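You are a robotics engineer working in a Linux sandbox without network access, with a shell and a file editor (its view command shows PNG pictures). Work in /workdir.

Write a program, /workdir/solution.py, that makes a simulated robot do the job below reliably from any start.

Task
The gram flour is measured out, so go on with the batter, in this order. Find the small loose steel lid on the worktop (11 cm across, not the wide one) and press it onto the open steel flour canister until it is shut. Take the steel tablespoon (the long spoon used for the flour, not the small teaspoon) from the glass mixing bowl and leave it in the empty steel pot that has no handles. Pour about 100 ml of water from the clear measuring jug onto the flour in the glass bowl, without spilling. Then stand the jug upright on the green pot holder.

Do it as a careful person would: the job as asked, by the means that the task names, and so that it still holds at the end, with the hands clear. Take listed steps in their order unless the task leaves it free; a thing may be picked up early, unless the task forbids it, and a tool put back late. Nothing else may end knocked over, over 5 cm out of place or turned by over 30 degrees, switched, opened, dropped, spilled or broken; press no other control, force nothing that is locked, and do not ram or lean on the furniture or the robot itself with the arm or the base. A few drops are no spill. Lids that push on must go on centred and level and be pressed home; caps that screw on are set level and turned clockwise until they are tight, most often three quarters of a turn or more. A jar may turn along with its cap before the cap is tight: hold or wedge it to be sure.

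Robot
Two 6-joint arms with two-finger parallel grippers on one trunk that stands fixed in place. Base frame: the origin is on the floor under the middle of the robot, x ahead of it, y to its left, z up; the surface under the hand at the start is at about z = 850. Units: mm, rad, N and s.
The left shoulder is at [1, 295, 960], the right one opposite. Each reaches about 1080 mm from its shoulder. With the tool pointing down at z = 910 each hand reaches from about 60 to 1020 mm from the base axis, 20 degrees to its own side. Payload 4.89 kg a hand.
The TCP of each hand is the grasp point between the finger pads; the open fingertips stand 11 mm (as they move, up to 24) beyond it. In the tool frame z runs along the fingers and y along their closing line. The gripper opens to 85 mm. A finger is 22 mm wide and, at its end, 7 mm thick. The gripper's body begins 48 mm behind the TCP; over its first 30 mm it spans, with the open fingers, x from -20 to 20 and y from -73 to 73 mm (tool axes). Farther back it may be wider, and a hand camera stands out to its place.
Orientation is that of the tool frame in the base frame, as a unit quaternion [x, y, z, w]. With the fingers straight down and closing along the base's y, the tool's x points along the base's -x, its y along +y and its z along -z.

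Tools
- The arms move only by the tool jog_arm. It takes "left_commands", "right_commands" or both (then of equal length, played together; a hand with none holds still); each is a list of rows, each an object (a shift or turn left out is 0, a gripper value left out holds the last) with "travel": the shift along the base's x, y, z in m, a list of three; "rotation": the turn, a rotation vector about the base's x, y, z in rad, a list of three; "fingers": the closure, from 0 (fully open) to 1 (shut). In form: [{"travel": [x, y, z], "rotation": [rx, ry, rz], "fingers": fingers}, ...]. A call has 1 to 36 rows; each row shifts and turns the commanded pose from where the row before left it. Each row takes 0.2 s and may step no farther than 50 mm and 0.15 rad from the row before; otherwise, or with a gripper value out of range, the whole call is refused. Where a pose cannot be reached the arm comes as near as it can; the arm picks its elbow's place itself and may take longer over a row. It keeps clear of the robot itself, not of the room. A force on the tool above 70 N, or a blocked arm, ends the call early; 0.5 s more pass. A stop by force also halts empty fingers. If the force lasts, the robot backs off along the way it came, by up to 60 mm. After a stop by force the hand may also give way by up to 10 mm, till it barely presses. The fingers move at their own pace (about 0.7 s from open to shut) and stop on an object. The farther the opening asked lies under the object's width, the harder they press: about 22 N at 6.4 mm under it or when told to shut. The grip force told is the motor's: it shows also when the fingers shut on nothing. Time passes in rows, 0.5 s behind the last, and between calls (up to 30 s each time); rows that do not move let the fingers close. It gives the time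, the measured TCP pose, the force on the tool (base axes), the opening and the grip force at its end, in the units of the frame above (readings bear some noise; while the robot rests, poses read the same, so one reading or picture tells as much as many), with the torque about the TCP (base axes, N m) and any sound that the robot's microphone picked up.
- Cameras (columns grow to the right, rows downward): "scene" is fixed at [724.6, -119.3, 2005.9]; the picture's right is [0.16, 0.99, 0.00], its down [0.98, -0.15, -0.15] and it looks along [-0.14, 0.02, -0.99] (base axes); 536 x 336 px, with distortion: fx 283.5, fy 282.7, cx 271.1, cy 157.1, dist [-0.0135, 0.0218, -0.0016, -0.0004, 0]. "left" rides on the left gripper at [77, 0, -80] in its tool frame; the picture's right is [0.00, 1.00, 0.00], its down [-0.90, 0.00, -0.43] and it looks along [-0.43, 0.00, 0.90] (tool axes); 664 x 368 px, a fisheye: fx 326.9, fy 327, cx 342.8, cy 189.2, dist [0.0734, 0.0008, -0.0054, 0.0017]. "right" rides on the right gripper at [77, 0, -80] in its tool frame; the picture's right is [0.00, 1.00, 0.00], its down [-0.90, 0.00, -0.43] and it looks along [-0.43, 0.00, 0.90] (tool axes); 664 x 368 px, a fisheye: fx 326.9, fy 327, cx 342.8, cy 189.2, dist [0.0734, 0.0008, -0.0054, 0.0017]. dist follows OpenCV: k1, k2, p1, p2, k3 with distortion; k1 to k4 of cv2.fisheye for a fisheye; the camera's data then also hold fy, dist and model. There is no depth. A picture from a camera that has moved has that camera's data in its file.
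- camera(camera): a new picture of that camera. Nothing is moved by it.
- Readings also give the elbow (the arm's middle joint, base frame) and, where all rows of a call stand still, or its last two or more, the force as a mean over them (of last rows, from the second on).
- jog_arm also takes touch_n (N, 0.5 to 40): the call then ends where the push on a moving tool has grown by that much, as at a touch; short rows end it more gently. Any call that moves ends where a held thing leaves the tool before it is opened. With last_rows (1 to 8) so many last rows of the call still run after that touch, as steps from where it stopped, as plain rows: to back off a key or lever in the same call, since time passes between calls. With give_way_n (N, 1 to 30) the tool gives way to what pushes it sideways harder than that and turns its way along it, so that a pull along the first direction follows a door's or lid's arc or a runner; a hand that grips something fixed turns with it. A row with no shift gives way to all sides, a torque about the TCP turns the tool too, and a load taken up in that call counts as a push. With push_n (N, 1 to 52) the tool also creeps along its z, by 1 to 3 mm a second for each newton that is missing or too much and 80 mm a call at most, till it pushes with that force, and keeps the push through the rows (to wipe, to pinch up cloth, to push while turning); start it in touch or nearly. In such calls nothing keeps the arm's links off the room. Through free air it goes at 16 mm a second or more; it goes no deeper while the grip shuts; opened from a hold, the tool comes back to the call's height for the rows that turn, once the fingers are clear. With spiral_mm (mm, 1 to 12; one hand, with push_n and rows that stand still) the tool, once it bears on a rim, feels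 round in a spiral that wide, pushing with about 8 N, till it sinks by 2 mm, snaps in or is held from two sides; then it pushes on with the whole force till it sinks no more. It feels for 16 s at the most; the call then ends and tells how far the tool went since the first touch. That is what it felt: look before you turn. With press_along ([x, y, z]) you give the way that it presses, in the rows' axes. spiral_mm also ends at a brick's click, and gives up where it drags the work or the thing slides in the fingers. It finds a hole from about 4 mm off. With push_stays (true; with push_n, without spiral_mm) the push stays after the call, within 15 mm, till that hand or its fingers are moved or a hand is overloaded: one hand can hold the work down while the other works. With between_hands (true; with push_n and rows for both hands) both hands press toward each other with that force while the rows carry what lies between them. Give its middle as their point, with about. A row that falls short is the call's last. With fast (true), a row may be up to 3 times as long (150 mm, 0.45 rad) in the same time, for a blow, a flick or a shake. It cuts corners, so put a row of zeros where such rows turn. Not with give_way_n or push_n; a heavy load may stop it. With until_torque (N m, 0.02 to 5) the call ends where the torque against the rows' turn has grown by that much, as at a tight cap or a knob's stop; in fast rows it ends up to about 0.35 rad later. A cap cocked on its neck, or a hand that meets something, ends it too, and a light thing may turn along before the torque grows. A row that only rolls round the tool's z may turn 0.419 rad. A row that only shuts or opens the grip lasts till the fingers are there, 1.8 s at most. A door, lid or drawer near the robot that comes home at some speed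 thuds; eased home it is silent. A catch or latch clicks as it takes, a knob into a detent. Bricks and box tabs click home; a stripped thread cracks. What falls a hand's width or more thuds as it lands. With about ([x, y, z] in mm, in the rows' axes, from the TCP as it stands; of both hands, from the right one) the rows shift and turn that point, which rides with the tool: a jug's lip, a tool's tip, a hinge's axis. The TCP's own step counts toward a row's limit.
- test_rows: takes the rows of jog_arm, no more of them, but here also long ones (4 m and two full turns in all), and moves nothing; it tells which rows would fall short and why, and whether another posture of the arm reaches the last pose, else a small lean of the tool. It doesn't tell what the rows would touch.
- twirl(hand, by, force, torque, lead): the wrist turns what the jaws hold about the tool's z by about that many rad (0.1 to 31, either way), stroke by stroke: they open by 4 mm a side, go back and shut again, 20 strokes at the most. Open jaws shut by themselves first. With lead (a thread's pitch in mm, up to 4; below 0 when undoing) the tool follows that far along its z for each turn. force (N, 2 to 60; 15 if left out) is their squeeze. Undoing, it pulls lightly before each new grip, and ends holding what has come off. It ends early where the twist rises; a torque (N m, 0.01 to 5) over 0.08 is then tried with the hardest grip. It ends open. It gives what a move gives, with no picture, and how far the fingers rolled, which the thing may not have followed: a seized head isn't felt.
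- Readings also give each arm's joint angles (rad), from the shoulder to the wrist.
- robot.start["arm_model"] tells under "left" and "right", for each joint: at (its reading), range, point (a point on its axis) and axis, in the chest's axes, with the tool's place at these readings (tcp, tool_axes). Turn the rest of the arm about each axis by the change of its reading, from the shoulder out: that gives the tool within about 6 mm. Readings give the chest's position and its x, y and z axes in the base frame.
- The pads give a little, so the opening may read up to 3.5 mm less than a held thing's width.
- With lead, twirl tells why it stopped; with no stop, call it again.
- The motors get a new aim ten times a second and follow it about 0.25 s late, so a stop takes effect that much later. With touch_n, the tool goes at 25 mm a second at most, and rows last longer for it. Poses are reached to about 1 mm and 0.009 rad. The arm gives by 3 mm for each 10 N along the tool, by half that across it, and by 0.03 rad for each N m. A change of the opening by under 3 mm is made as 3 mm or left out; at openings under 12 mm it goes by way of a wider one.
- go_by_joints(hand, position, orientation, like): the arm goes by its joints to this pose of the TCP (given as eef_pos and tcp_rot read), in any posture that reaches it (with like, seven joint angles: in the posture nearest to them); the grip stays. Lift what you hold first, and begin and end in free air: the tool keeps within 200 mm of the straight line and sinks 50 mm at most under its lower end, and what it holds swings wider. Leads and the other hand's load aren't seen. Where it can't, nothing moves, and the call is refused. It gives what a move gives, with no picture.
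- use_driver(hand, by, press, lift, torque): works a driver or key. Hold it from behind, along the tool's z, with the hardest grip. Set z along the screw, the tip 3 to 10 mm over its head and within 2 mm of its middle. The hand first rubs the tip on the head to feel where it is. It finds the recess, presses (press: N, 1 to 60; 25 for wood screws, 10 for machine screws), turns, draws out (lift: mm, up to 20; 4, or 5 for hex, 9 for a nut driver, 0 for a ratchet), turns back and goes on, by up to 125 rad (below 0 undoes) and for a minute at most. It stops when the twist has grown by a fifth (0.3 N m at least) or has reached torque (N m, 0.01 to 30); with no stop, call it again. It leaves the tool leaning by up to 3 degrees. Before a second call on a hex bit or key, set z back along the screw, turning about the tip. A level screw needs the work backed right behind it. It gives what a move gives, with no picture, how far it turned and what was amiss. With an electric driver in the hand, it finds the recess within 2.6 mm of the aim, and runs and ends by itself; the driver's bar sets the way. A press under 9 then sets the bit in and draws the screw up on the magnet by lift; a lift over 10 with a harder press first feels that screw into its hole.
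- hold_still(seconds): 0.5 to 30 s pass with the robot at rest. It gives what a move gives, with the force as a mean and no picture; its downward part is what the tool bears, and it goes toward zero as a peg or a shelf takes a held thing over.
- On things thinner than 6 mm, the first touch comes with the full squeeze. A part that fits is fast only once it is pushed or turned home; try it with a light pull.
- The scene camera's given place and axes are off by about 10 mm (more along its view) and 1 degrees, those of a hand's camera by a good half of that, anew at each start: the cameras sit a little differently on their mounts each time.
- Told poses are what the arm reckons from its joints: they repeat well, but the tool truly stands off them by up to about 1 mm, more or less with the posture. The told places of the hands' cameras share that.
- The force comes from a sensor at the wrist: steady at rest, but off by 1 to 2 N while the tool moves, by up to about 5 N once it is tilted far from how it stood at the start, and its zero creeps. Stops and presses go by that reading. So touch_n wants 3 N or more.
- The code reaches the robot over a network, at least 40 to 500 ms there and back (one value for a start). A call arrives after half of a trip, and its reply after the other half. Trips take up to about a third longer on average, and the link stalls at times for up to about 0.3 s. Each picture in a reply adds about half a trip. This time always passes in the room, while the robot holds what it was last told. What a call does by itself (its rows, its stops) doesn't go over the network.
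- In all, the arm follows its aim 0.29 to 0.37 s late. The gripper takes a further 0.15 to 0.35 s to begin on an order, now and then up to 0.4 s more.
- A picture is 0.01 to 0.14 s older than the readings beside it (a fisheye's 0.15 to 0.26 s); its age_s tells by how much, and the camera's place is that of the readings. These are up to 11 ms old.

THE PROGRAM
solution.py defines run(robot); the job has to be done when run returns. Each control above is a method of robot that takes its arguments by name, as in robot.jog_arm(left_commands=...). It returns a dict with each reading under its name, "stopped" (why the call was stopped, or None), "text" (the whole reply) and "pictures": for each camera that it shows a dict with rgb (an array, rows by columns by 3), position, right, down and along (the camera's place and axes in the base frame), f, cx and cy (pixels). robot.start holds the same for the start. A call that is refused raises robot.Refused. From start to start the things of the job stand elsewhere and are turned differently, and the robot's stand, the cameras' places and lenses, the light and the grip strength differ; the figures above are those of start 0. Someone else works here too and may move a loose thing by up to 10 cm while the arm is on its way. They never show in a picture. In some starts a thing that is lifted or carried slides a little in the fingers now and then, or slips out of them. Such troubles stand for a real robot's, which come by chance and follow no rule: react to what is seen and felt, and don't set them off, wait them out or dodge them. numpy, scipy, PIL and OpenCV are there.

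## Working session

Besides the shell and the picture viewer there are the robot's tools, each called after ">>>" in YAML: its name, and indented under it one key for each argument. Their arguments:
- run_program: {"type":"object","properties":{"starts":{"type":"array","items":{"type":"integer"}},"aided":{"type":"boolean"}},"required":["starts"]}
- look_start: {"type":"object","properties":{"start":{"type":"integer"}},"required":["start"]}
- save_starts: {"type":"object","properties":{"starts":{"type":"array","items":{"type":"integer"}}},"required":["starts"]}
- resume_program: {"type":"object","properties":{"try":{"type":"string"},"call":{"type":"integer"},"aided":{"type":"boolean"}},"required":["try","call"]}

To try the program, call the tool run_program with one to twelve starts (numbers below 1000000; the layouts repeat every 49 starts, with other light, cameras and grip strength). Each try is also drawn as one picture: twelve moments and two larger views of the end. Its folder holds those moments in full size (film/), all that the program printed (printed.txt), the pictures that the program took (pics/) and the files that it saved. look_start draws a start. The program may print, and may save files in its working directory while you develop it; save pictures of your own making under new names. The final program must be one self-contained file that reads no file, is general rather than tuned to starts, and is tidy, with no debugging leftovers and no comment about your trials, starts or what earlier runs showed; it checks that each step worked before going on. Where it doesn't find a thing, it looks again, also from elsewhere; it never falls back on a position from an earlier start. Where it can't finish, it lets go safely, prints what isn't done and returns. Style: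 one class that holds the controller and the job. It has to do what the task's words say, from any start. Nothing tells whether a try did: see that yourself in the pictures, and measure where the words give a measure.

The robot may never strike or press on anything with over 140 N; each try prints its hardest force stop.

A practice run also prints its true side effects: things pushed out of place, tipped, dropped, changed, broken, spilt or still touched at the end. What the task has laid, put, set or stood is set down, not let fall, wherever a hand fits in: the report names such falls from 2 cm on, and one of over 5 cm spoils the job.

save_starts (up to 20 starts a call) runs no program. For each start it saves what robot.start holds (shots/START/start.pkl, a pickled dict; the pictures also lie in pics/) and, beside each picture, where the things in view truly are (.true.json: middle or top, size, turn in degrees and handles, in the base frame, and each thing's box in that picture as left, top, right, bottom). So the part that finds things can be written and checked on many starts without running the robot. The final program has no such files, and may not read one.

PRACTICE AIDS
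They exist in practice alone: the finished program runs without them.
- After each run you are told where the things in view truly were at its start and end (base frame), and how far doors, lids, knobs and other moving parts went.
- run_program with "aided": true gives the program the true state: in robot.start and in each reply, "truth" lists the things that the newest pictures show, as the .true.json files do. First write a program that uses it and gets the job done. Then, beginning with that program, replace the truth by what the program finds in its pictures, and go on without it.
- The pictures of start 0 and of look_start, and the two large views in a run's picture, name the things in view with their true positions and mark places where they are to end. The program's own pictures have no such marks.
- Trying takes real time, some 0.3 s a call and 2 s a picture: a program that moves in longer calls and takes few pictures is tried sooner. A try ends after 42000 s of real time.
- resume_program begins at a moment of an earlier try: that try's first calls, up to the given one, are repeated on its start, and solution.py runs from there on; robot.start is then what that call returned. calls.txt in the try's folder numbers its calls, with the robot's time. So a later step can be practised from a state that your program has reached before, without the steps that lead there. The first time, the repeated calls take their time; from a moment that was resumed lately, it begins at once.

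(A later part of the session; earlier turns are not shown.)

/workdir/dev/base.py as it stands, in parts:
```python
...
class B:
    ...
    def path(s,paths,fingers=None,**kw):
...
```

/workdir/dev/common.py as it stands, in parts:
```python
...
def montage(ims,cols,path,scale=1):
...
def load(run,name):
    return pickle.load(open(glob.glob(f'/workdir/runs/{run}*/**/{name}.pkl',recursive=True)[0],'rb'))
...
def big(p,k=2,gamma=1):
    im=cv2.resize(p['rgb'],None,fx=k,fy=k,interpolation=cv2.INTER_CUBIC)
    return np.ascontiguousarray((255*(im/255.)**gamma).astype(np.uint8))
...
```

```bash
cd /workdir; head -n -16 runs/011_start3/printed.txt | cut -c1-150; cd dev; python3 -c "
from common import *
montage([big(load('011',n)['pic'],1,.7) for n in ('rim','pre','lifted','over0','tilt58','tilt64','over55','over58','over64')],3,'../viz/a.png')
"
```

```text
     [860.0, -293.0, 922.0] yaw 84.0 tilt 0
empty right t 11.2 p [802.5, -300.9, 967.4] F [0.4, -0.6, 0.1] T [0.07, 0.09, -0.01] w 38.1 g 0.1
gripped right t 15.2 p [802.6, -301.0, 967.5] F [1.1, -0.4, 0.4] T [0.04, 0.27, 0.0] w 5.3 g 25.1
lifted right t 21.7 p [802.8, -300.5, 1037.1] F [0.6, -0.8, -5.5] T [0.11, 0.39, 0.0] w 5.3 g 25.5
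    lifted [860.0, -292.0, 991.0] yaw 85.0 tilt 1
moved right t 27.9 p [722.9, -300.8, 1037.2] F [0.2, -0.6, -5.5] T [0.1, 0.32, -0.02] w 5.3 g 25.3
    moved [781.0, -292.0, 990.0] yaw 85.0 tilt 1
     [780.0, -292.0, 922.0] yaw 85.0 tilt 0
empty right t 48.2 p [785.4, -229.8, 980.6] F [-0.5, -3.5, -1.3] T [0.3, -0.21, 0.37] w 72.8 g 0.1
gripped right t 52.2 p [785.0, -229.3, 984.5] F [-1.2, -3.0, 5.2] T [0.32, 0.03, 0.3] w 50.3 g 23.3
    gripped [778.0, -291.0, 923.0] yaw 81.0 tilt 1
lifted right t 60.0 p [785.9, -230.1, 1098.5] F [-0.9, -3.4, -7.2] T [0.71, -0.25, 0.37] w 48.5 g 24.2
    lifted [789.0, -292.0, 1033.0] yaw 86.0 tilt 6
over right t 72.6 p [897.7, 87.3, 1103.3] F [-0.7, -3.1, -7.4] T [0.7, -0.09, 0.27] w 48.5 g 24.9
     [925.0, 32.0, 1038.0] yaw 109.0 tilt 6
tilt52 right t 80.2 p [908.7, 53.3, 1112.6] F [-1.2, -0.7, -7.8] T [0.17, -0.18, -0.12] w 46.1 g 24.2
     [916.0, 63.0, 1022.0] yaw 112.0 tilt 47
back right t 89.1 p [897.8, 88.1, 1103.6] F [-0.8, -2.4, -6.8] T [0.64, -0.01, 0.19] w 44.4 g 26.9
tilt55 right t 96.6 p [910.4, 48.2, 1112.7] F [-1.4, -1.3, -8.2] T [0.24, -0.24, -0.1] w 39.6 g 25.7
     [915.0, 62.0, 1018.0] yaw 112.0 tilt 43
back right t 105.7 p [897.3, 87.6, 1103.3] F [-0.9, -2.9, -7.2] T [0.73, -0.13, 0.25] w 38.8 g 24.3
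STOP stopped in row 10 (right hand): the held thing left the tool; the commanded pose is now the measured one
TEXT ['heard: thud']
tilt58 right t 110.2 p [899.4, 80.9, 1127.5] F [-0.8, -1.7, -1.7] T [0.24, -0.2, 0.03] w 0.0 g 21.6
     [911.0, 100.0, 941.0] yaw 111.0 tilt 7
Traceback (most recent call last):Traceback (most recent call last):
  File "<string>", line 3, in <module>
    montage([big(load('011',n)['pic'],1,.7) for n in ('rim','pre','lifted','over0','tilt58','tilt64','over55','over58','over64')],3,'../viz/a.png')
                 ~~~~^^^^^^^^^
  File "/workdir/dev/common.py", line 18, in load
    return pickle.load(open(glob.glob(f'/workdir/runs/{run}*/**/{name}.pkl',recursive=True)[0],'rb'))
                            ~~~~~~~~~~~~~~~~~~~~~~~~~~~~~~~~~~~~~~~~~~~~~~~~~~~~~~~~~~~~~~~^^^
IndexError: list index out of range
```

View /workdir/viz/a.png

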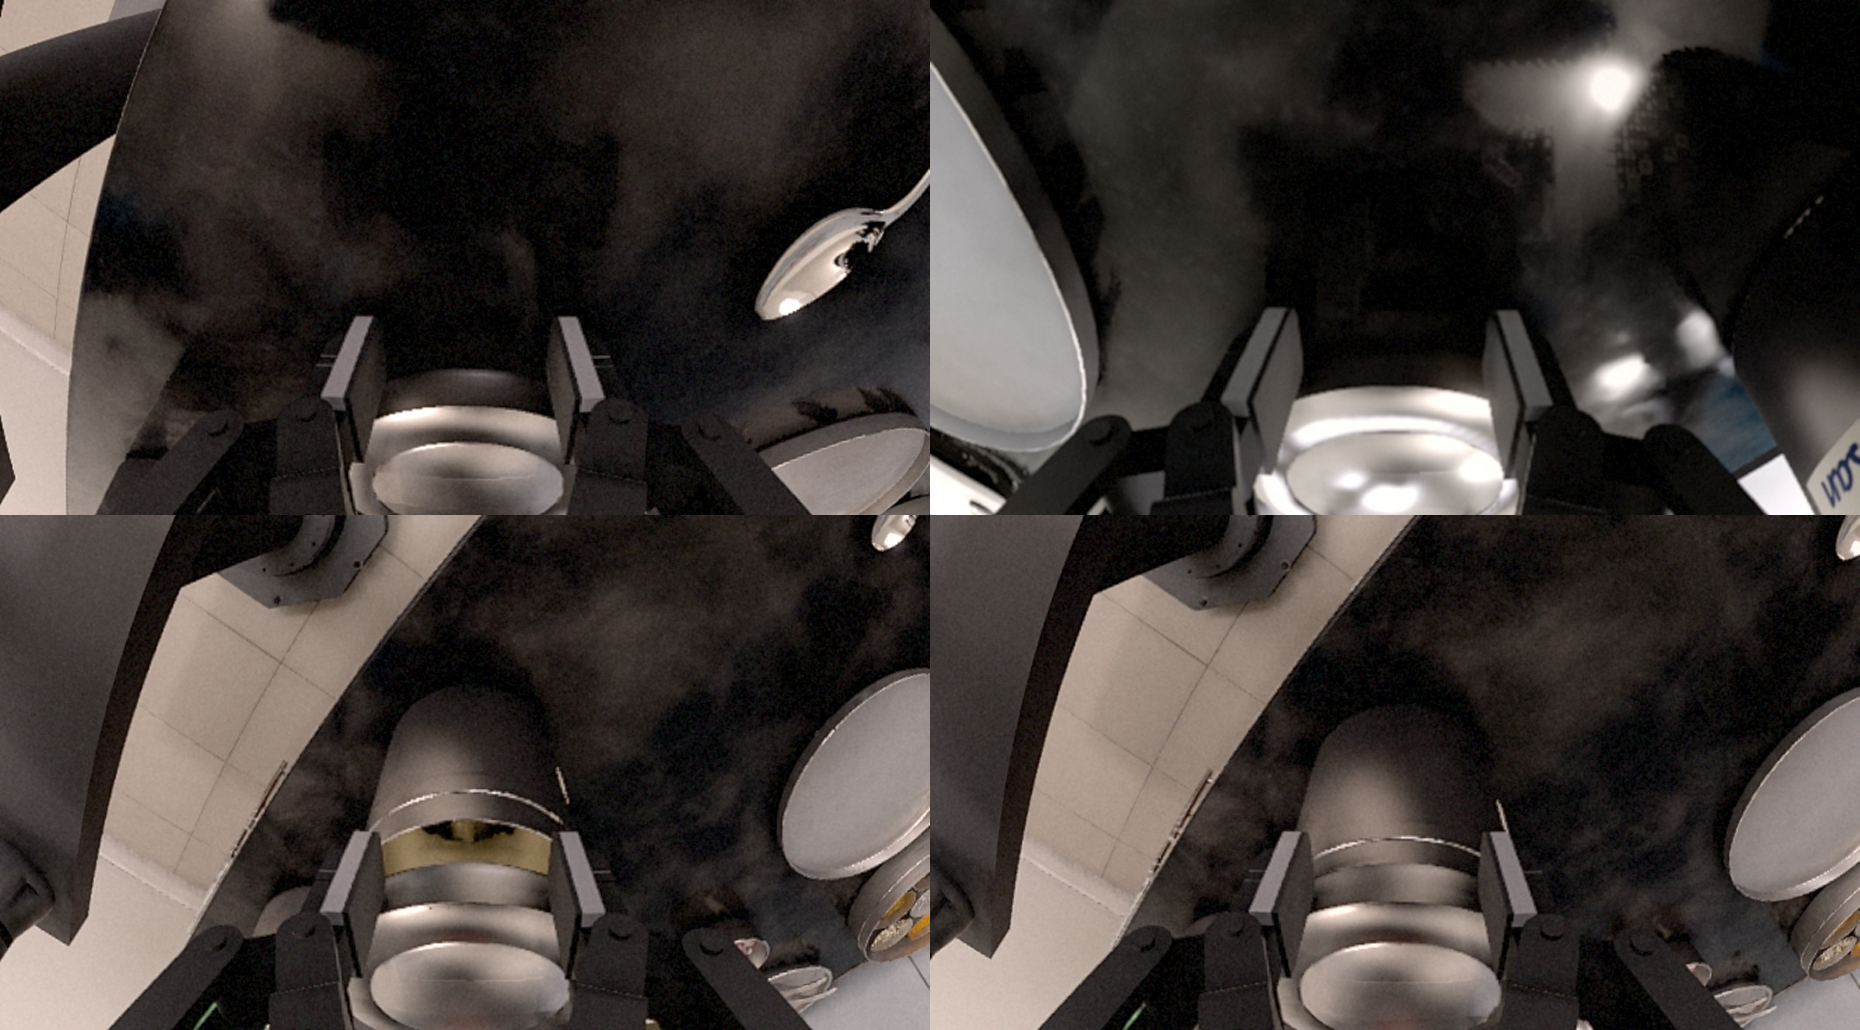

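```bash
cd /workdir/dev; python3 -c "
from common import *
montage([big(load('011',n)['pic'],1,.7) for n in ('rim','pre','gripped','lifted','tilt52','over55')],3,'../viz/a.png')
"
```

```text
(no output)
```

View /workdir/viz/a.png

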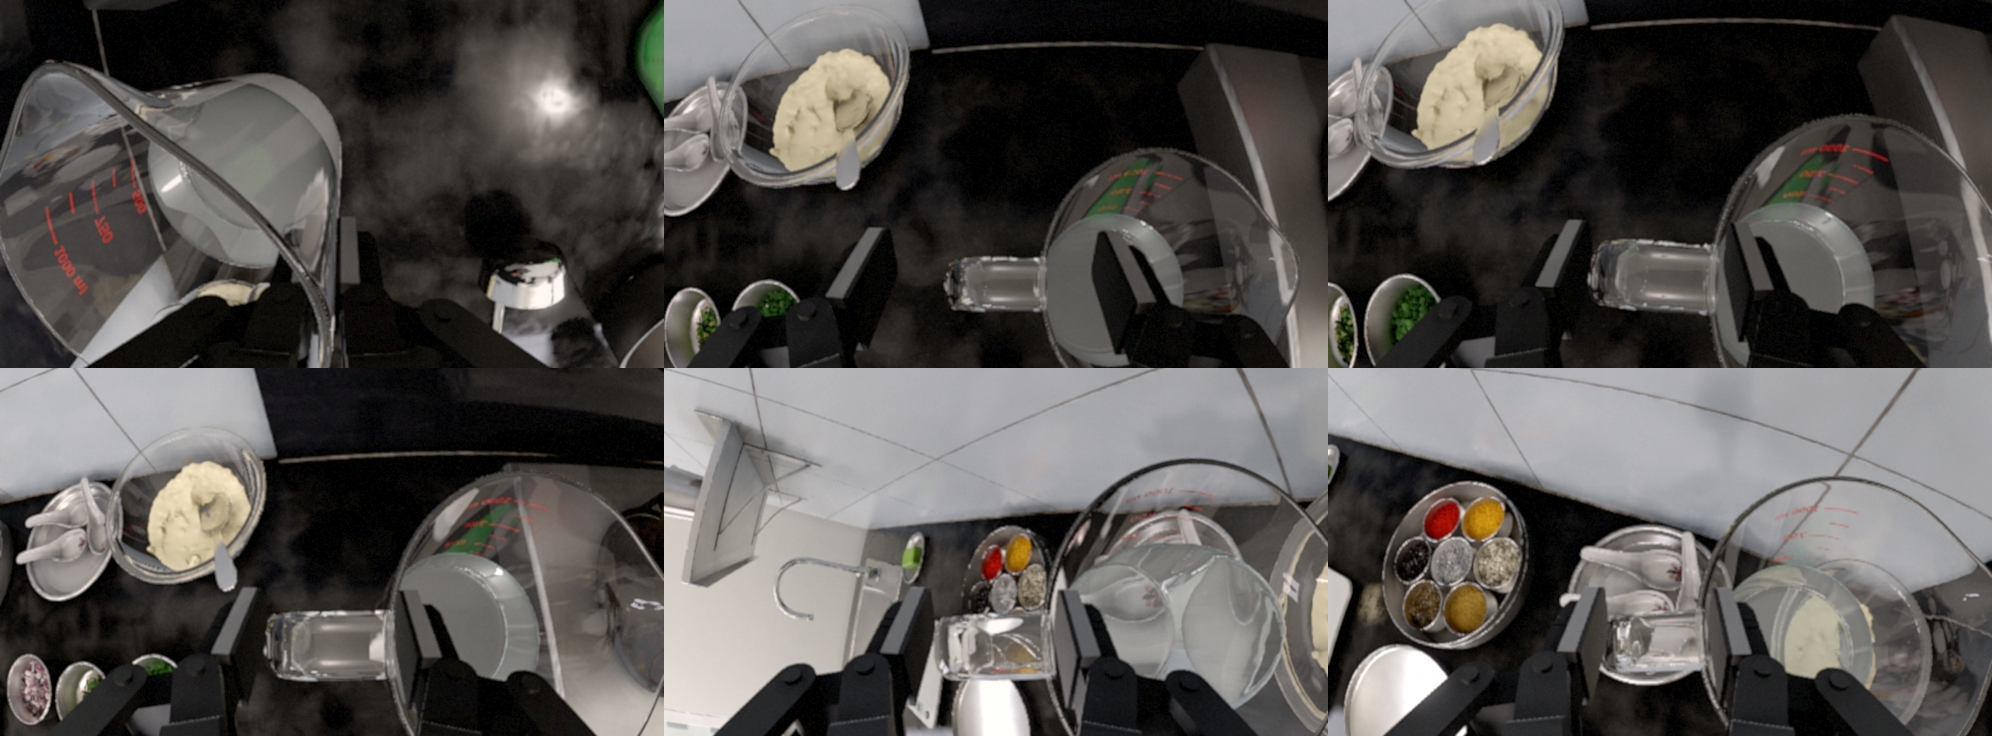

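```bash
cd /workdir; ls; ls dev runs; cat dev/base.py
```

```text
dev
pics
runs
shots
solution.py
start0
viz
dev:
base.py
common.py
e1.py
e2.py
e3.py
e4.py
kin.py
o1.py
reach.py
tab.py

runs:
004_start3
005_start3
006_start3
007_start3
008_start3
009_start3
010_start10
011_start3
import numpy as np, cv2, pickle, time
from scipy.spatial.transform import Rotation as Rot
np.set_printoptions(precision=2, suppress=True, linewidth=160)
Z=np.array([0,0,1.])
def hd(a): return np.array([np.cos(np.radians(a)),np.sin(np.radians(a)),0])
def unit(v):
    v=np.asarray(v,float); return v/np.linalg.norm(v)
def frame(z,x):
    z=unit(z); x=np.asarray(x,float); x=unit(x-z*(x@z)); return np.column_stack([x,np.cross(z,x),z])
def rot(v): return Rot.from_rotvec(v).as_matrix()
def rv(R): return Rot.from_matrix(R).as_rotvec()
CAMP=np.array([77,0,-80.]); CAMA=unit([-0.43,0,0.9])
class B:
    def __init__(s,robot):
        s.r=robot; s.last=dict(robot.start); s.truth={}; s.took(robot.start)
        s.cmd={h:s.pose(h) for h in ('left','right')}
    def took(s,o):
        s.last.update(o); t=o.get('truth') or []
        for t in (t['things'] if isinstance(t,dict) else t): s.truth[t['name']]=t
        if o.get('stopped') and 'as much as' not in o['stopped']: print('STOP',o['stopped'])
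        x=[l for l in o['text'].split('\n') if not l.startswith(('left','right','chest','time','stopped','taken','truth')) and l]
        if x: print('TEXT',x)
        return o
    def pose(s,h): return np.array(s.last[h+'_eef_pos'],float),Rot.from_quat(s.last[h+'_tcp_rot']).as_matrix()
    def F(s,h): return np.array(s.last[h+'_force'],float)
    def M(s,h): return np.array(s.last[h+'_wrist_torque'],float)
    def path(s,paths,fingers=None,**kw):
        n=len(next(iter(paths.values())))
        for i in range(0,n,36):
            rows={}; first=dict(s.cmd)
            for h,L in paths.items():
                p0,R0=s.cmd[h]; rows[h]=[]
                for p,R in L[i:i+36]:
                    rows[h].append(dict(travel=((p-p0)/1000).tolist(),rotation=rv(R@R0.T).tolist())); p0,R0=p,R
                s.cmd[h]=(p0,R0)
                if i==0 and fingers and h in fingers: rows[h][0]['fingers']=fingers[h]
            o=s.took(s.r.jog_arm(**{h+'_commands':rows[h] for h in rows},**kw))
            if o['stopped']:
                for h in paths:
                    if "row's line" in o['stopped']:
                        a=first[h][0]; d=unit(s.cmd[h][0]-a); s.cmd[h]=(a+d*((s.pose(h)[0]-a)@d),s.cmd[h][1])
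                    else: s.cmd[h]=s.pose(h)
                break
        for h in paths:
            e=np.linalg.norm(s.pose(h)[0]-s.cmd[h][0])
            if e>3+0.35*np.linalg.norm(s.F(h)): print('short',h,round(e,1),s.last[h+'_joint angles']); s.cmd[h]=s.pose(h)
        return o
    def move(s,goals,step=35,turn=0.12,still=0,ease=False,**kw):
        n=1; P={}
        for h,(p,R) in goals.items():
            p0,R0=s.cmd[h]; p=p0 if p is None else np.asarray(p,float); R=R0 if R is None else R
            P[h]=(p0,R0,p,rv(R@R0.T))
            n=max(n,np.linalg.norm(p-p0)/step,np.linalg.norm(P[h][3])/turn)
        n=int(np.ceil(n*(1.6 if ease else 1))); u=np.arange(1,n+1)/n
        if ease: u=(1-np.cos(np.pi*u))/2
        u=np.r_[u,np.ones(still)]
        return s.path({h:[(p0+(p-p0)*k,rot(w*k)@R0) for k in u] for h,(p0,R0,p,w) in P.items()},**kw)
    def shift(s,d,**kw): return s.move({h:(s.cmd[h][0]+v,None) for h,v in d.items()},**kw)
    def grip(s,f,n=3): return s.path({h:[s.cmd[h]]*n for h in f},fingers=f)
    def still(s,t=0.6): return s.took(s.r.hold_still(seconds=t))
    def campose(s,eye,target,xh):
        a=unit(np.asarray(target,float)-eye); xh=np.asarray(xh,float)
        up=unit(xh-a*(xh@a))
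        Cw=np.column_stack([up,np.cross(a,up),a]); ut=np.array([CAMA[2],0,-CAMA[0]]); Ct=np.column_stack([ut,np.cross(CAMA,ut),CAMA])
        R=Cw@Ct.T
        return np.asarray(eye,float)-R@CAMP,R
    def shot(s,c,name=None):
        o=s.took(s.r.camera(camera=c)); p=o['pictures'][c]
        if name: pickle.dump(dict(pic=p,truth=s.truth,read={k:v for k,v in s.last.items() if k not in('pictures','truth','arm_model')}),open(name+'.pkl','wb'))
        return p
    def T(s,n): return np.array(s.truth[n]['centre'],float)
    def show(s,h,tag=''):
        L=s.last
        print(tag,h,'t',L['time_s'],'p',L[h+'_eef_pos'],'F',L[h+'_force'],'T',L[h+'_wrist_torque'],'w',L[h+'_gripper_width'],'g',L[h+'_grip_force'])
```

```bash
cd /workdir; cat dev/common.py; cat dev/kin.py; cat dev/reach.py; cat dev/e4.py; cat dev/e3.py
```

```text
import json,glob,pickle,numpy as np,cv2
def truth(s):
    T={}
    for c in ['scene','left','right']:
        for t in json.load(open(f'/workdir/shots/{s}/pics/000_{c}.true.json'))['things']: T[t['name']]=t
    return T
def start(s): return pickle.load(open(f'/workdir/shots/{s}/start.pkl','rb'))
def montage(ims,cols,path,scale=1):
    h=max(i.shape[0] for i in ims); w=max(i.shape[1] for i in ims)
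    rows=(len(ims)+cols-1)//cols
    M=np.zeros((rows*h,cols*w,3),np.uint8)
    for k,i in enumerate(ims):
        if i.ndim==2: i=np.dstack([i]*3)
        M[k//cols*h:k//cols*h+i.shape[0],k%cols*w:k%cols*w+i.shape[1]]=i
    if scale!=1: M=cv2.resize(M,None,fx=scale,fy=scale,interpolation=cv2.INTER_CUBIC)
    cv2.imwrite(path,M[...,::-1])
def load(run,name):
    return pickle.load(open(glob.glob(f'/workdir/runs/{run}*/**/{name}.pkl',recursive=True)[0],'rb'))
from scipy.spatial.transform import Rotation as Rot
np.set_printoptions(precision=2, suppress=True, linewidth=160)
def project(p,P):
    P=np.asarray(P,float); d=P-p['position']
    x,y,z=d@p['right'],d@p['down'],d@p['along']; k=p['dist']
    if p['model']=='fisheye':
        r=np.hypot(x,y)+1e-9; t=np.arctan2(r,z); t2=t*t
        s=t*(1+t2*(k[0]+t2*(k[1]+t2*(k[2]+t2*k[3]))))/r
        u,v=x*s,y*s
    else:
        x,y=x/z,y/z; r2=x*x+y*y; s=1+r2*(k[0]+r2*(k[1]+r2*k[4]))
        u=x*s+2*k[2]*x*y+k[3]*(r2+2*x*x); v=y*s+k[2]*(r2+2*y*y)+2*k[3]*x*y
    return np.stack([p['f']*u+p['cx'],p['fy']*v+p['cy']],-1)
def ray(p,uv):
    uv=np.asarray(uv,float).reshape(-1,1,2); K=np.array([[p['f'],0,p['cx']],[0,p['fy'],p['cy']],[0,0,1]])
    if p['model']=='fisheye': n=cv2.fisheye.undistortPoints(uv,K,np.array(p['dist'],float))
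    else: n=cv2.undistortPoints(uv,K,np.array(p['dist'],float))
    n=n.reshape(-1,2); d=n[:,:1]*p['right']+n[:,1:]*p['down']+p['along']
    return d/np.linalg.norm(d,axis=1,keepdims=True)
def onplane(p,uv,z):
    d=ray(p,uv); return p['position']+d*((z-p['position'][2])/d[:,2:])
def tri(obs):
    A=np.zeros((3,3)); b=np.zeros(3)
    for p,uv in obs:
        d=ray(p,uv)[0]; M=np.eye(3)-np.outer(d,d); A+=M; b+=M@p['position']
    return np.linalg.solve(A,b)
def ortho(p,c,half,z,res=0.5):
    g=np.arange(-half,half,res)+res/2
    X,Y=np.meshgrid(c[0]+g,c[1]+g,indexing='ij')
    uv=project(p,np.stack([X,Y,np.full_like(X,z)],-1)).astype(np.float32)
    return cv2.remap(p['rgb'],uv[...,0],uv[...,1],cv2.INTER_CUBIC)
def circle(c,r,z,n=72):
    a=np.linspace(0,2*np.pi,n); return np.stack([c[0]+r*np.cos(a),c[1]+r*np.sin(a),np.full(n,z)],-1)
def big(p,k=2,gamma=1):
    im=cv2.resize(p['rgb'],None,fx=k,fy=k,interpolation=cv2.INTER_CUBIC)
    return np.ascontiguousarray((255*(im/255.)**gamma).astype(np.uint8))
def dots(im,p,P,k=2,col=(0,255,0)):
    for u,v in project(p,np.reshape(P,(-1,3))): cv2.circle(im,(int(((u+.5)*k-.5)*16),int(((v+.5)*k-.5)*16)),14,col,-1,cv2.LINE_AA,4)
import numpy as np
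Z=np.array([0,0,1.])
def ik(hand,p,R,flip=1):
    """closed form; returns elbow, wrist1, wrist2, stretch, q"""
    s=1 if hand=='right' else -1
    base=np.array([60,-420*s,960.]); z=R[:,2]; W=p-241.8*z; d=W-base
    r=np.hypot(d[0],d[1]); 
    if r<140: return None
    az=np.arctan2(d[1],d[0])-s*np.arcsin(133.6/r)
    e=np.array([np.cos(az),np.sin(az),0]); n=np.array([-e[1],e[0],0])
    l=np.cross(z,n)*flip; sn=np.linalg.norm(l); l=l/max(sn,1e-9)
    W1=W-99.8*l-s*133.6*n
    a,h=(W1-base)@e,W1[2]-960; D=np.hypot(a,h)
    c=np.clip((425**2+D*D-392.2**2)/(2*425*D),-1,1); up=np.arctan2(h,a)+np.arccos(c)
    E=base+425*(np.cos(up)*e+np.sin(up)*Z)
    return dict(elbow=E,w1=W1,w2=W,D=D,sn=sn,l=l,n=n,e=e,az=az)
if __name__=='__main__':
    print(ik('right',np.array([575.2,-350.5,1161.4]),np.diag([-1,1,-1.])))
    print(ik('left',np.array([366.6,127.4,1262.2]),np.diag([-1,1,-1.])))
import numpy as np
from kin import *
from scipy.spatial.transform import Rotation as Rot
g=np.mgrid[-75:75:1.5,-60:60:1.5,3:145:1.5].reshape(3,-1).T
ins=g[np.hypot(g[:,0],g[:,1])<45+13*g[:,2]/145]
for th in range(40,90,5):
    t=np.radians(th); hgt=lambda u,v:-u*np.sin(t)+v*np.cos(t)
    print(th,[round((hgt(ins[:,0],ins[:,2])<hgt(L,145)).sum()*1.5**3/1000) for L in (58,72)],end='; ')
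print()
def hd(a): return np.array([np.cos(np.radians(a)),np.sin(np.radians(a)),0])
def frame(z,y):
    y=y-z*(y@z); y/=np.linalg.norm(y); return np.column_stack([np.cross(y,z),y,z])
pts=np.array([(r*np.cos(a),r*np.sin(a),v) for r,v in((47,0),(60,145)) for a in np.linspace(0,6.28,24)]+[(-100,0,140),(-100,0,35)])
for bowl in ((1002,-31),(952,-81),(902,-131)):
  print(bowl)
  for ph in (0,15,25,35,45,60):
    out=[]
    for d in (-130,-115,-100,-90,-75,-60,30,45,60,75,90,105,120):
        u=hd(d); w=np.cross(Z,u); sg=-np.sign(w[0]); D=0; wall=-1e9; sn=1
        for th in (30,45,60,70,78):
            Q=Rot.from_rotvec(w*np.radians(th)).as_matrix()@np.column_stack([u,w,Z])
            lip=np.r_[bowl,0]-u*28+[-12,0,965+max(0,75-th)*1.5]
            o=lip-Q@[73.5,0,145]; p=o+Q@[-76,0,118]
            z=-Q@[0,sg*np.sin(np.radians(ph)),np.cos(np.radians(ph))]
            k=ik('right',p,frame(z,Q[:,0])); D=max(D,k['D']); sn=min(sn,k['sn']); wall=max(wall,(o+pts@Q.T)[:,0].max()-bowl[0])
        out.append('%d:%d/%d/%.1f'%(d,D,wall,sn))
    print('  ',ph,' '.join(out))
def run(robot):
    b=B(robot); h='right'
    def jug(tag=''):
        b.shot('scene'); t=b.truth['measuring jug']; print('   ',tag,t['centre'],'yaw',t['yaw'],'tilt',t['tilt'])
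        u=-hd(t['yaw']); return np.array(t['centre'])*[1,1,0]+u*13+Z*850,u,np.cross(Z,u)
    def weigh(tag):
        b.still(1.5); b.show(h,tag)
    b.move({'left':(np.array([400,350,1200.]),None)})
    c,u,w=jug()
    n=-w; t=np.cross(Z,n); back=unit(Z+0.09*n); p=c+n*56+Z*118; R=frame(-back,t)
    b.move({h:(p+Z*120,R)},fingers={h:0.55}); b.move({h:(p+back*60,R)}); b.move({h:(p,R)},step=8,touch_n=5); weigh('empty')
    b.grip({h:1}); weigh('gripped'); b.move({h:(p+Z*70,R)},step=6,ease=True); weigh('lifted'); jug('lifted'); b.shot(h,'rim')
    b.shift({h:np.array([-80,0,0.])},step=8,ease=True); weigh('moved');jug('moved')
    b.shift({h:-Z*75},step=4,touch_n=4); b.grip({h:0.55}); b.shift({h:back*80},step=10)
    c,u,w=jug()
    ph=np.radians(45); back=Z*np.cos(ph)-w*np.sin(ph); p=c-u*76+Z*118+w*0; R=frame(-back,Z)
    b.move({h:(p+back*60+Z*80,frame(-Z,w))},fingers={h:0.15});b.move({h:(p+back*40+Z*60,R)}); b.move({h:(p+Z*50,R)});b.shot(h,'pre'); b.move({h:(p,R)},step=5,touch_n=5); weigh('empty')
    b.grip({h:1}); weigh('gripped'); jug('gripped'); b.shot(h,'gripped')
    b.move({h:(p+Z*130,R)},step=8,ease=True); weigh('lifted'); jug('lifted'); b.shot(h,'lifted')
    J=np.column_stack([u,w,Z]); pj=J.T@(p-c); Rj=J.T@R
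    bowl=b.T('glass mixing bowl')*[1,1,0]; d=hd(-72); wd=np.cross(Z,d)
    def pose(th):
        Q=rot(wd*np.radians(th))@np.column_stack([d,wd,Z]); lip=bowl-d*28+Z*np.interp(th,[0,30,50,60,75],[1130,1075,1015,995,975])
        return lip+Q@(pj-[73.5,0,145]),Q@Rj
    b.move({h:pose(0)},step=12,turn=0.05,ease=True); weigh('over'); b.shot(h,'over0'); jug()
    for top in (52,55,58,61,64):
        b.path({h:[pose(t) for t in np.r_[np.linspace(0,top-6,16)[1:],np.linspace(top-6,top,9)[1:]]]}); weigh('tilt%d'%top); b.shot(h,'tilt%d'%top); jug(); b.still(2); 
        b.path({h:[pose(t) for t in np.linspace(top,0,18)[1:]]}); weigh('back'); b.shot(h,'over%d'%top)
    jug()
def run(robot):
    b=B(robot)
    def lidt(tag):
        b.shot('left'); t=b.truth['gram flour canister lid']; c=b.truth['gram flour canister']; print('   ',tag,t['centre'],t['tilt'],c['centre'],c['tilt'])
    psi=-50; O={'right':hd(psi),'left':hd(psi+180)}; A=O['right']; Tn=hd(psi+90); be=np.radians(10)
    R={h:frame(-Z*np.cos(be)-O[h]*np.sin(be),O[h]) for h in O}
    H={'left':20.0*np.cos(be)+1.9+1.8,'right':24.2*np.cos(be)+1.9+1.8}
    def both(d,**kw): return b.shift({h:np.array(d,float) for h in O},**kw)
    def rep(tag):
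        F=b.F('left')+b.F('right')-F0; print('  ',tag,'z %.1f %.1f F a%.1f t%.1f z%.1f sq %.1f'%(b.pose('left')[0][2]-H['left'],b.pose('right')[0][2]-H['right'],F@A,F@Tn,F[2],b.F('left')@O['left']),b.M('left'),b.last['left_gripper_width'])
    b.grip({'left':0.33,'right':1})
    c=b.T('gram flour canister lid')*[1,1,0]
    b.move({h:(c+O[h]*90+Z*1100,R[h]) for h in O})
    D={'left':62,'right':71}
    errs=((0,1.5),(-1.5,-1),(2,0),(1,-2),(-2,1.5),(0,0))
    for da,dt in errs:
        c=b.T('gram flour canister lid')*[1,1,0]
        b.move({h:(c+O[h]*(D[h]+(8 if h=='left' else 14))+Z*(862+H[h]),R[h]) for h in O})
        b.move({h:(c+O[h]*(D[h]+(8 if h=='left' else 14))+Z*(850+H[h]),R[h]) for h in O},step=4)
        b.shift({'left':A*14},step=3,still=2); F0=b.F('left')+b.F('right')
        b.shift({'right':-A*12},step=2,touch_n=4)
        b.shift({h:-O[h]*2.7 for h in O},step=1,still=3); rep('grip'); lidt('')
        print('  rel',(b.T('gram flour canister lid')-b.pose('left')[0])@A,(b.T('gram flour canister lid')-b.pose('left')[0])@Tn,'sep',(b.pose('right')[0]-b.pose('left')[0])@A)
        home=b.pose('left')[0]
        both(Z*140,step=20,ease=True)
        can=b.T('gram flour canister')
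        goal=can*[1,1,0]-A*D['left']+Z*(850+125+6+H['left'])+A*da+Tn*dt
        both((goal-b.pose('left')[0])*[1,1,0],step=20,ease=True); both(goal-b.pose('left')[0],step=5,still=3)
        F0=b.F('left')+b.F('right'); print('off',da,dt); rep('above'); lidt('')
        o=both(-Z*10,step=1,touch_n=3); b.still(); rep('touch' if o['stopped'] else 'free'); lidt('')
        if o['stopped']:
            k=np.arange(1,35)/34; r=3*np.sqrt(k)*np.minimum(1,(1-k)*8); a=2*np.pi*3.2*np.sqrt(k)
            d=np.stack([r*np.cos(a),r*np.sin(a),-0.7-1.3*k],1); d=np.r_[d,d[-1:],d[-1:]]
            b.path({h:[(b.cmd[h][0]+x,R[h]) for x in d] for h in O}); rep('spiral'); lidt('')
        o=both(-Z*12,step=1,touch_n=4); b.still(); rep('down'); lidt('')
        if (da,dt)==errs[-1]: break
        both(Z*25,step=5); lidt('up')
        both((home-A*6-b.pose('left')[0])*[1,1,0],step=20,ease=True); both(home+Z*10-A*6-b.pose('left')[0],step=20,ease=True); both(-Z*10,step=2,touch_n=4)
        b.shift({h:O[h]*10 for h in O},step=4); both(Z*12); lidt('back')
    b.shift({h:O[h]*10 for h in O},step=3); lidt('released')
    both(Z*60)
    b.move({'right':(np.array([500,-150,1150.]),None)})
    can=b.T('gram flour canister')
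    R=frame(-Z,O['left'])
    b.move({'left':(np.array([can[0],can[1],1030]),R)},fingers={'left':1}); lidt('above')
    b.move({'left':(np.array([can[0],can[1],995]),R)},step=3,touch_n=4); b.show('left'); lidt('touch')
    for f in (8,15,25,35,48):
        o=b.took(robot.jog_arm(left_commands=[{'travel':[0,0,0]}]*6,push_n=f)); b.show('left',f); lidt(f)
    b.move({'left':(np.array([can[0],can[1],1040]),R)}); lidt('after')
    b.move({'left':(np.array([can[0],can[1],995]),R)},step=3,touch_n=4); b.show('left')
    b.move({'left':(np.array([can[0],can[1],1100]),R)}); b.shot('left','shut')
```

View /workdir/start0/pics/000_scene.png

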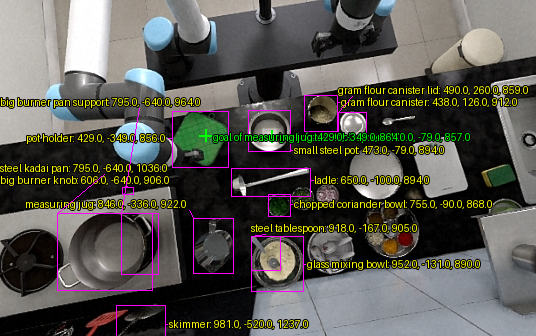

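```bash
cd /workdir; ls runs/011_start3 runs/011_start3/* | head -100; cat runs/011_start3/printed.txt | cut -c1-220 | head -80
```

```text
runs/011_start3/calls.txt
runs/011_start3/film.png
runs/011_start3/gripped.pkl
runs/011_start3/lifted.pkl
runs/011_start3/over0.pkl
runs/011_start3/over52.pkl
runs/011_start3/over55.pkl
runs/011_start3/pre.pkl
runs/011_start3/printed.txt
runs/011_start3/rim.pkl
runs/011_start3/solution.py
runs/011_start3/tilt52.pkl
runs/011_start3/tilt55.pkl
runs/011_start3/tilt58.pkl

runs/011_start3:
calls.txt
film
film.png
gripped.pkl
lifted.pkl
over0.pkl
over52.pkl
over55.pkl
pics
pre.pkl
printed.txt
rim.pkl
solution.py
tilt52.pkl
tilt55.pkl
tilt58.pkl

runs/011_start3/film:
00_0s.png
01_9s.png
02_22s.png
03_28s.png
04_37s.png
05_48s.png
06_60s.png
07_73s.png
08_80s.png
09_95s.png
10_110s.png
11_113s.png

runs/011_start3/pics:
000_left.json
000_left.png
000_right.json
000_right.png
000_scene.json
000_scene.png
002_scene.json
002_scene.png
014_scene.json
014_scene.png
015_right.json
015_right.png
019_scene.json
019_scene.png
024_scene.json
024_scene.png
029_right.json
029_right.png
035_scene.json
035_scene.png
036_right.json
036_right.png
040_scene.json
040_scene.png
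041_right.json
041_right.png
046_right.json
046_right.png
047_scene.json
047_scene.png
051_right.json
051_right.png
052_scene.json
052_scene.png
057_right.json
057_right.png
061_right.json
061_right.png
062_scene.json
062_scene.png
067_right.json
067_right.png
071_right.json
071_right.png
072_scene.json
072_scene.png
     [860.0, -293.0, 922.0] yaw 84.0 tilt 0
empty right t 11.2 p [802.5, -300.9, 967.4] F [0.4, -0.6, 0.1] T [0.07, 0.09, -0.01] w 38.1 g 0.1
gripped right t 15.2 p [802.6, -301.0, 967.5] F [1.1, -0.4, 0.4] T [0.04, 0.27, 0.0] w 5.3 g 25.1
lifted right t 21.7 p [802.8, -300.5, 1037.1] F [0.6, -0.8, -5.5] T [0.11, 0.39, 0.0] w 5.3 g 25.5
    lifted [860.0, -292.0, 991.0] yaw 85.0 tilt 1
moved right t 27.9 p [722.9, -300.8, 1037.2] F [0.2, -0.6, -5.5] T [0.1, 0.32, -0.02] w 5.3 g 25.3
    moved [781.0, -292.0, 990.0] yaw 85.0 tilt 1
     [780.0, -292.0, 922.0] yaw 85.0 tilt 0
empty right t 48.2 p [785.4, -229.8, 980.6] F [-0.5, -3.5, -1.3] T [0.3, -0.21, 0.37] w 72.8 g 0.1
gripped right t 52.2 p [785.0, -229.3, 984.5] F [-1.2, -3.0, 5.2] T [0.32, 0.03, 0.3] w 50.3 g 23.3
    gripped [778.0, -291.0, 923.0] yaw 81.0 tilt 1
lifted right t 60.0 p [785.9, -230.1, 1098.5] F [-0.9, -3.4, -7.2] T [0.71, -0.25, 0.37] w 48.5 g 24.2
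    lifted [789.0, -292.0, 1033.0] yaw 86.0 tilt 6
over right t 72.6 p [897.7, 87.3, 1103.3] F [-0.7, -3.1, -7.4] T [0.7, -0.09, 0.27] w 48.5 g 24.9
     [925.0, 32.0, 1038.0] yaw 109.0 tilt 6
tilt52 right t 80.2 p [908.7, 53.3, 1112.6] F [-1.2, -0.7, -7.8] T [0.17, -0.18, -0.12] w 46.1 g 24.2
     [916.0, 63.0, 1022.0] yaw 112.0 tilt 47
back right t 89.1 p [897.8, 88.1, 1103.6] F [-0.8, -2.4, -6.8] T [0.64, -0.01, 0.19] w 44.4 g 26.9
tilt55 right t 96.6 p [910.4, 48.2, 1112.7] F [-1.4, -1.3, -8.2] T [0.24, -0.24, -0.1] w 39.6 g 25.7
     [915.0, 62.0, 1018.0] yaw 112.0 tilt 43
back right t 105.7 p [897.3, 87.6, 1103.3] F [-0.9, -2.9, -7.2] T [0.73, -0.13, 0.25] w 38.8 g 24.3
STOP stopped in row 10 (right hand): the held thing left the tool; the commanded pose is now the measured one
TEXT ['heard: thud']
tilt58 right t 110.2 p [899.4, 80.9, 1127.5] F [-0.8, -1.7, -1.7] T [0.24, -0.2, 0.03] w 0.0 g 21.6
     [911.0, 100.0, 941.0] yaw 111.0 tilt 7
Traceback (most recent call last):
  File "solution.py", line 102, in run
    b.path({h:[pose(t) for t in np.linspace(top,0,18)[1:]]}); weigh('back'); b.shot(h,'over%d'%top)
    ~~~~~~^^^^^^^^^^^^^^^^^^^^^^^^^^^^^^^^^^^^^^^^^^^^^^^^^^
  File "solution.py", line 37, in path
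    o=s.took(s.r.jog_arm(**{h+'_commands':rows[h] for h in rows},**kw))
             ~~~~~~~~~~~^^^^^^^^^^^^^^^^^^^^^^^^^^^^^^^^^^^^^^^^^^^^^^
Refused: row 1 steps farther than a row can; nothing moved
```

```bash
cd /workdir; cat > /tmp/v.py <<'E'
import sys; sys.path.insert(0,'dev')
from common import *
ims=[big(load('011',n)['pic'],1,0.7) for n in ('rim','pre','gripped','lifted','over0','tilt52')]
montage(ims,2,'viz/a.png')
E
python3 /tmp/v.py
```

```text
(no output)
```

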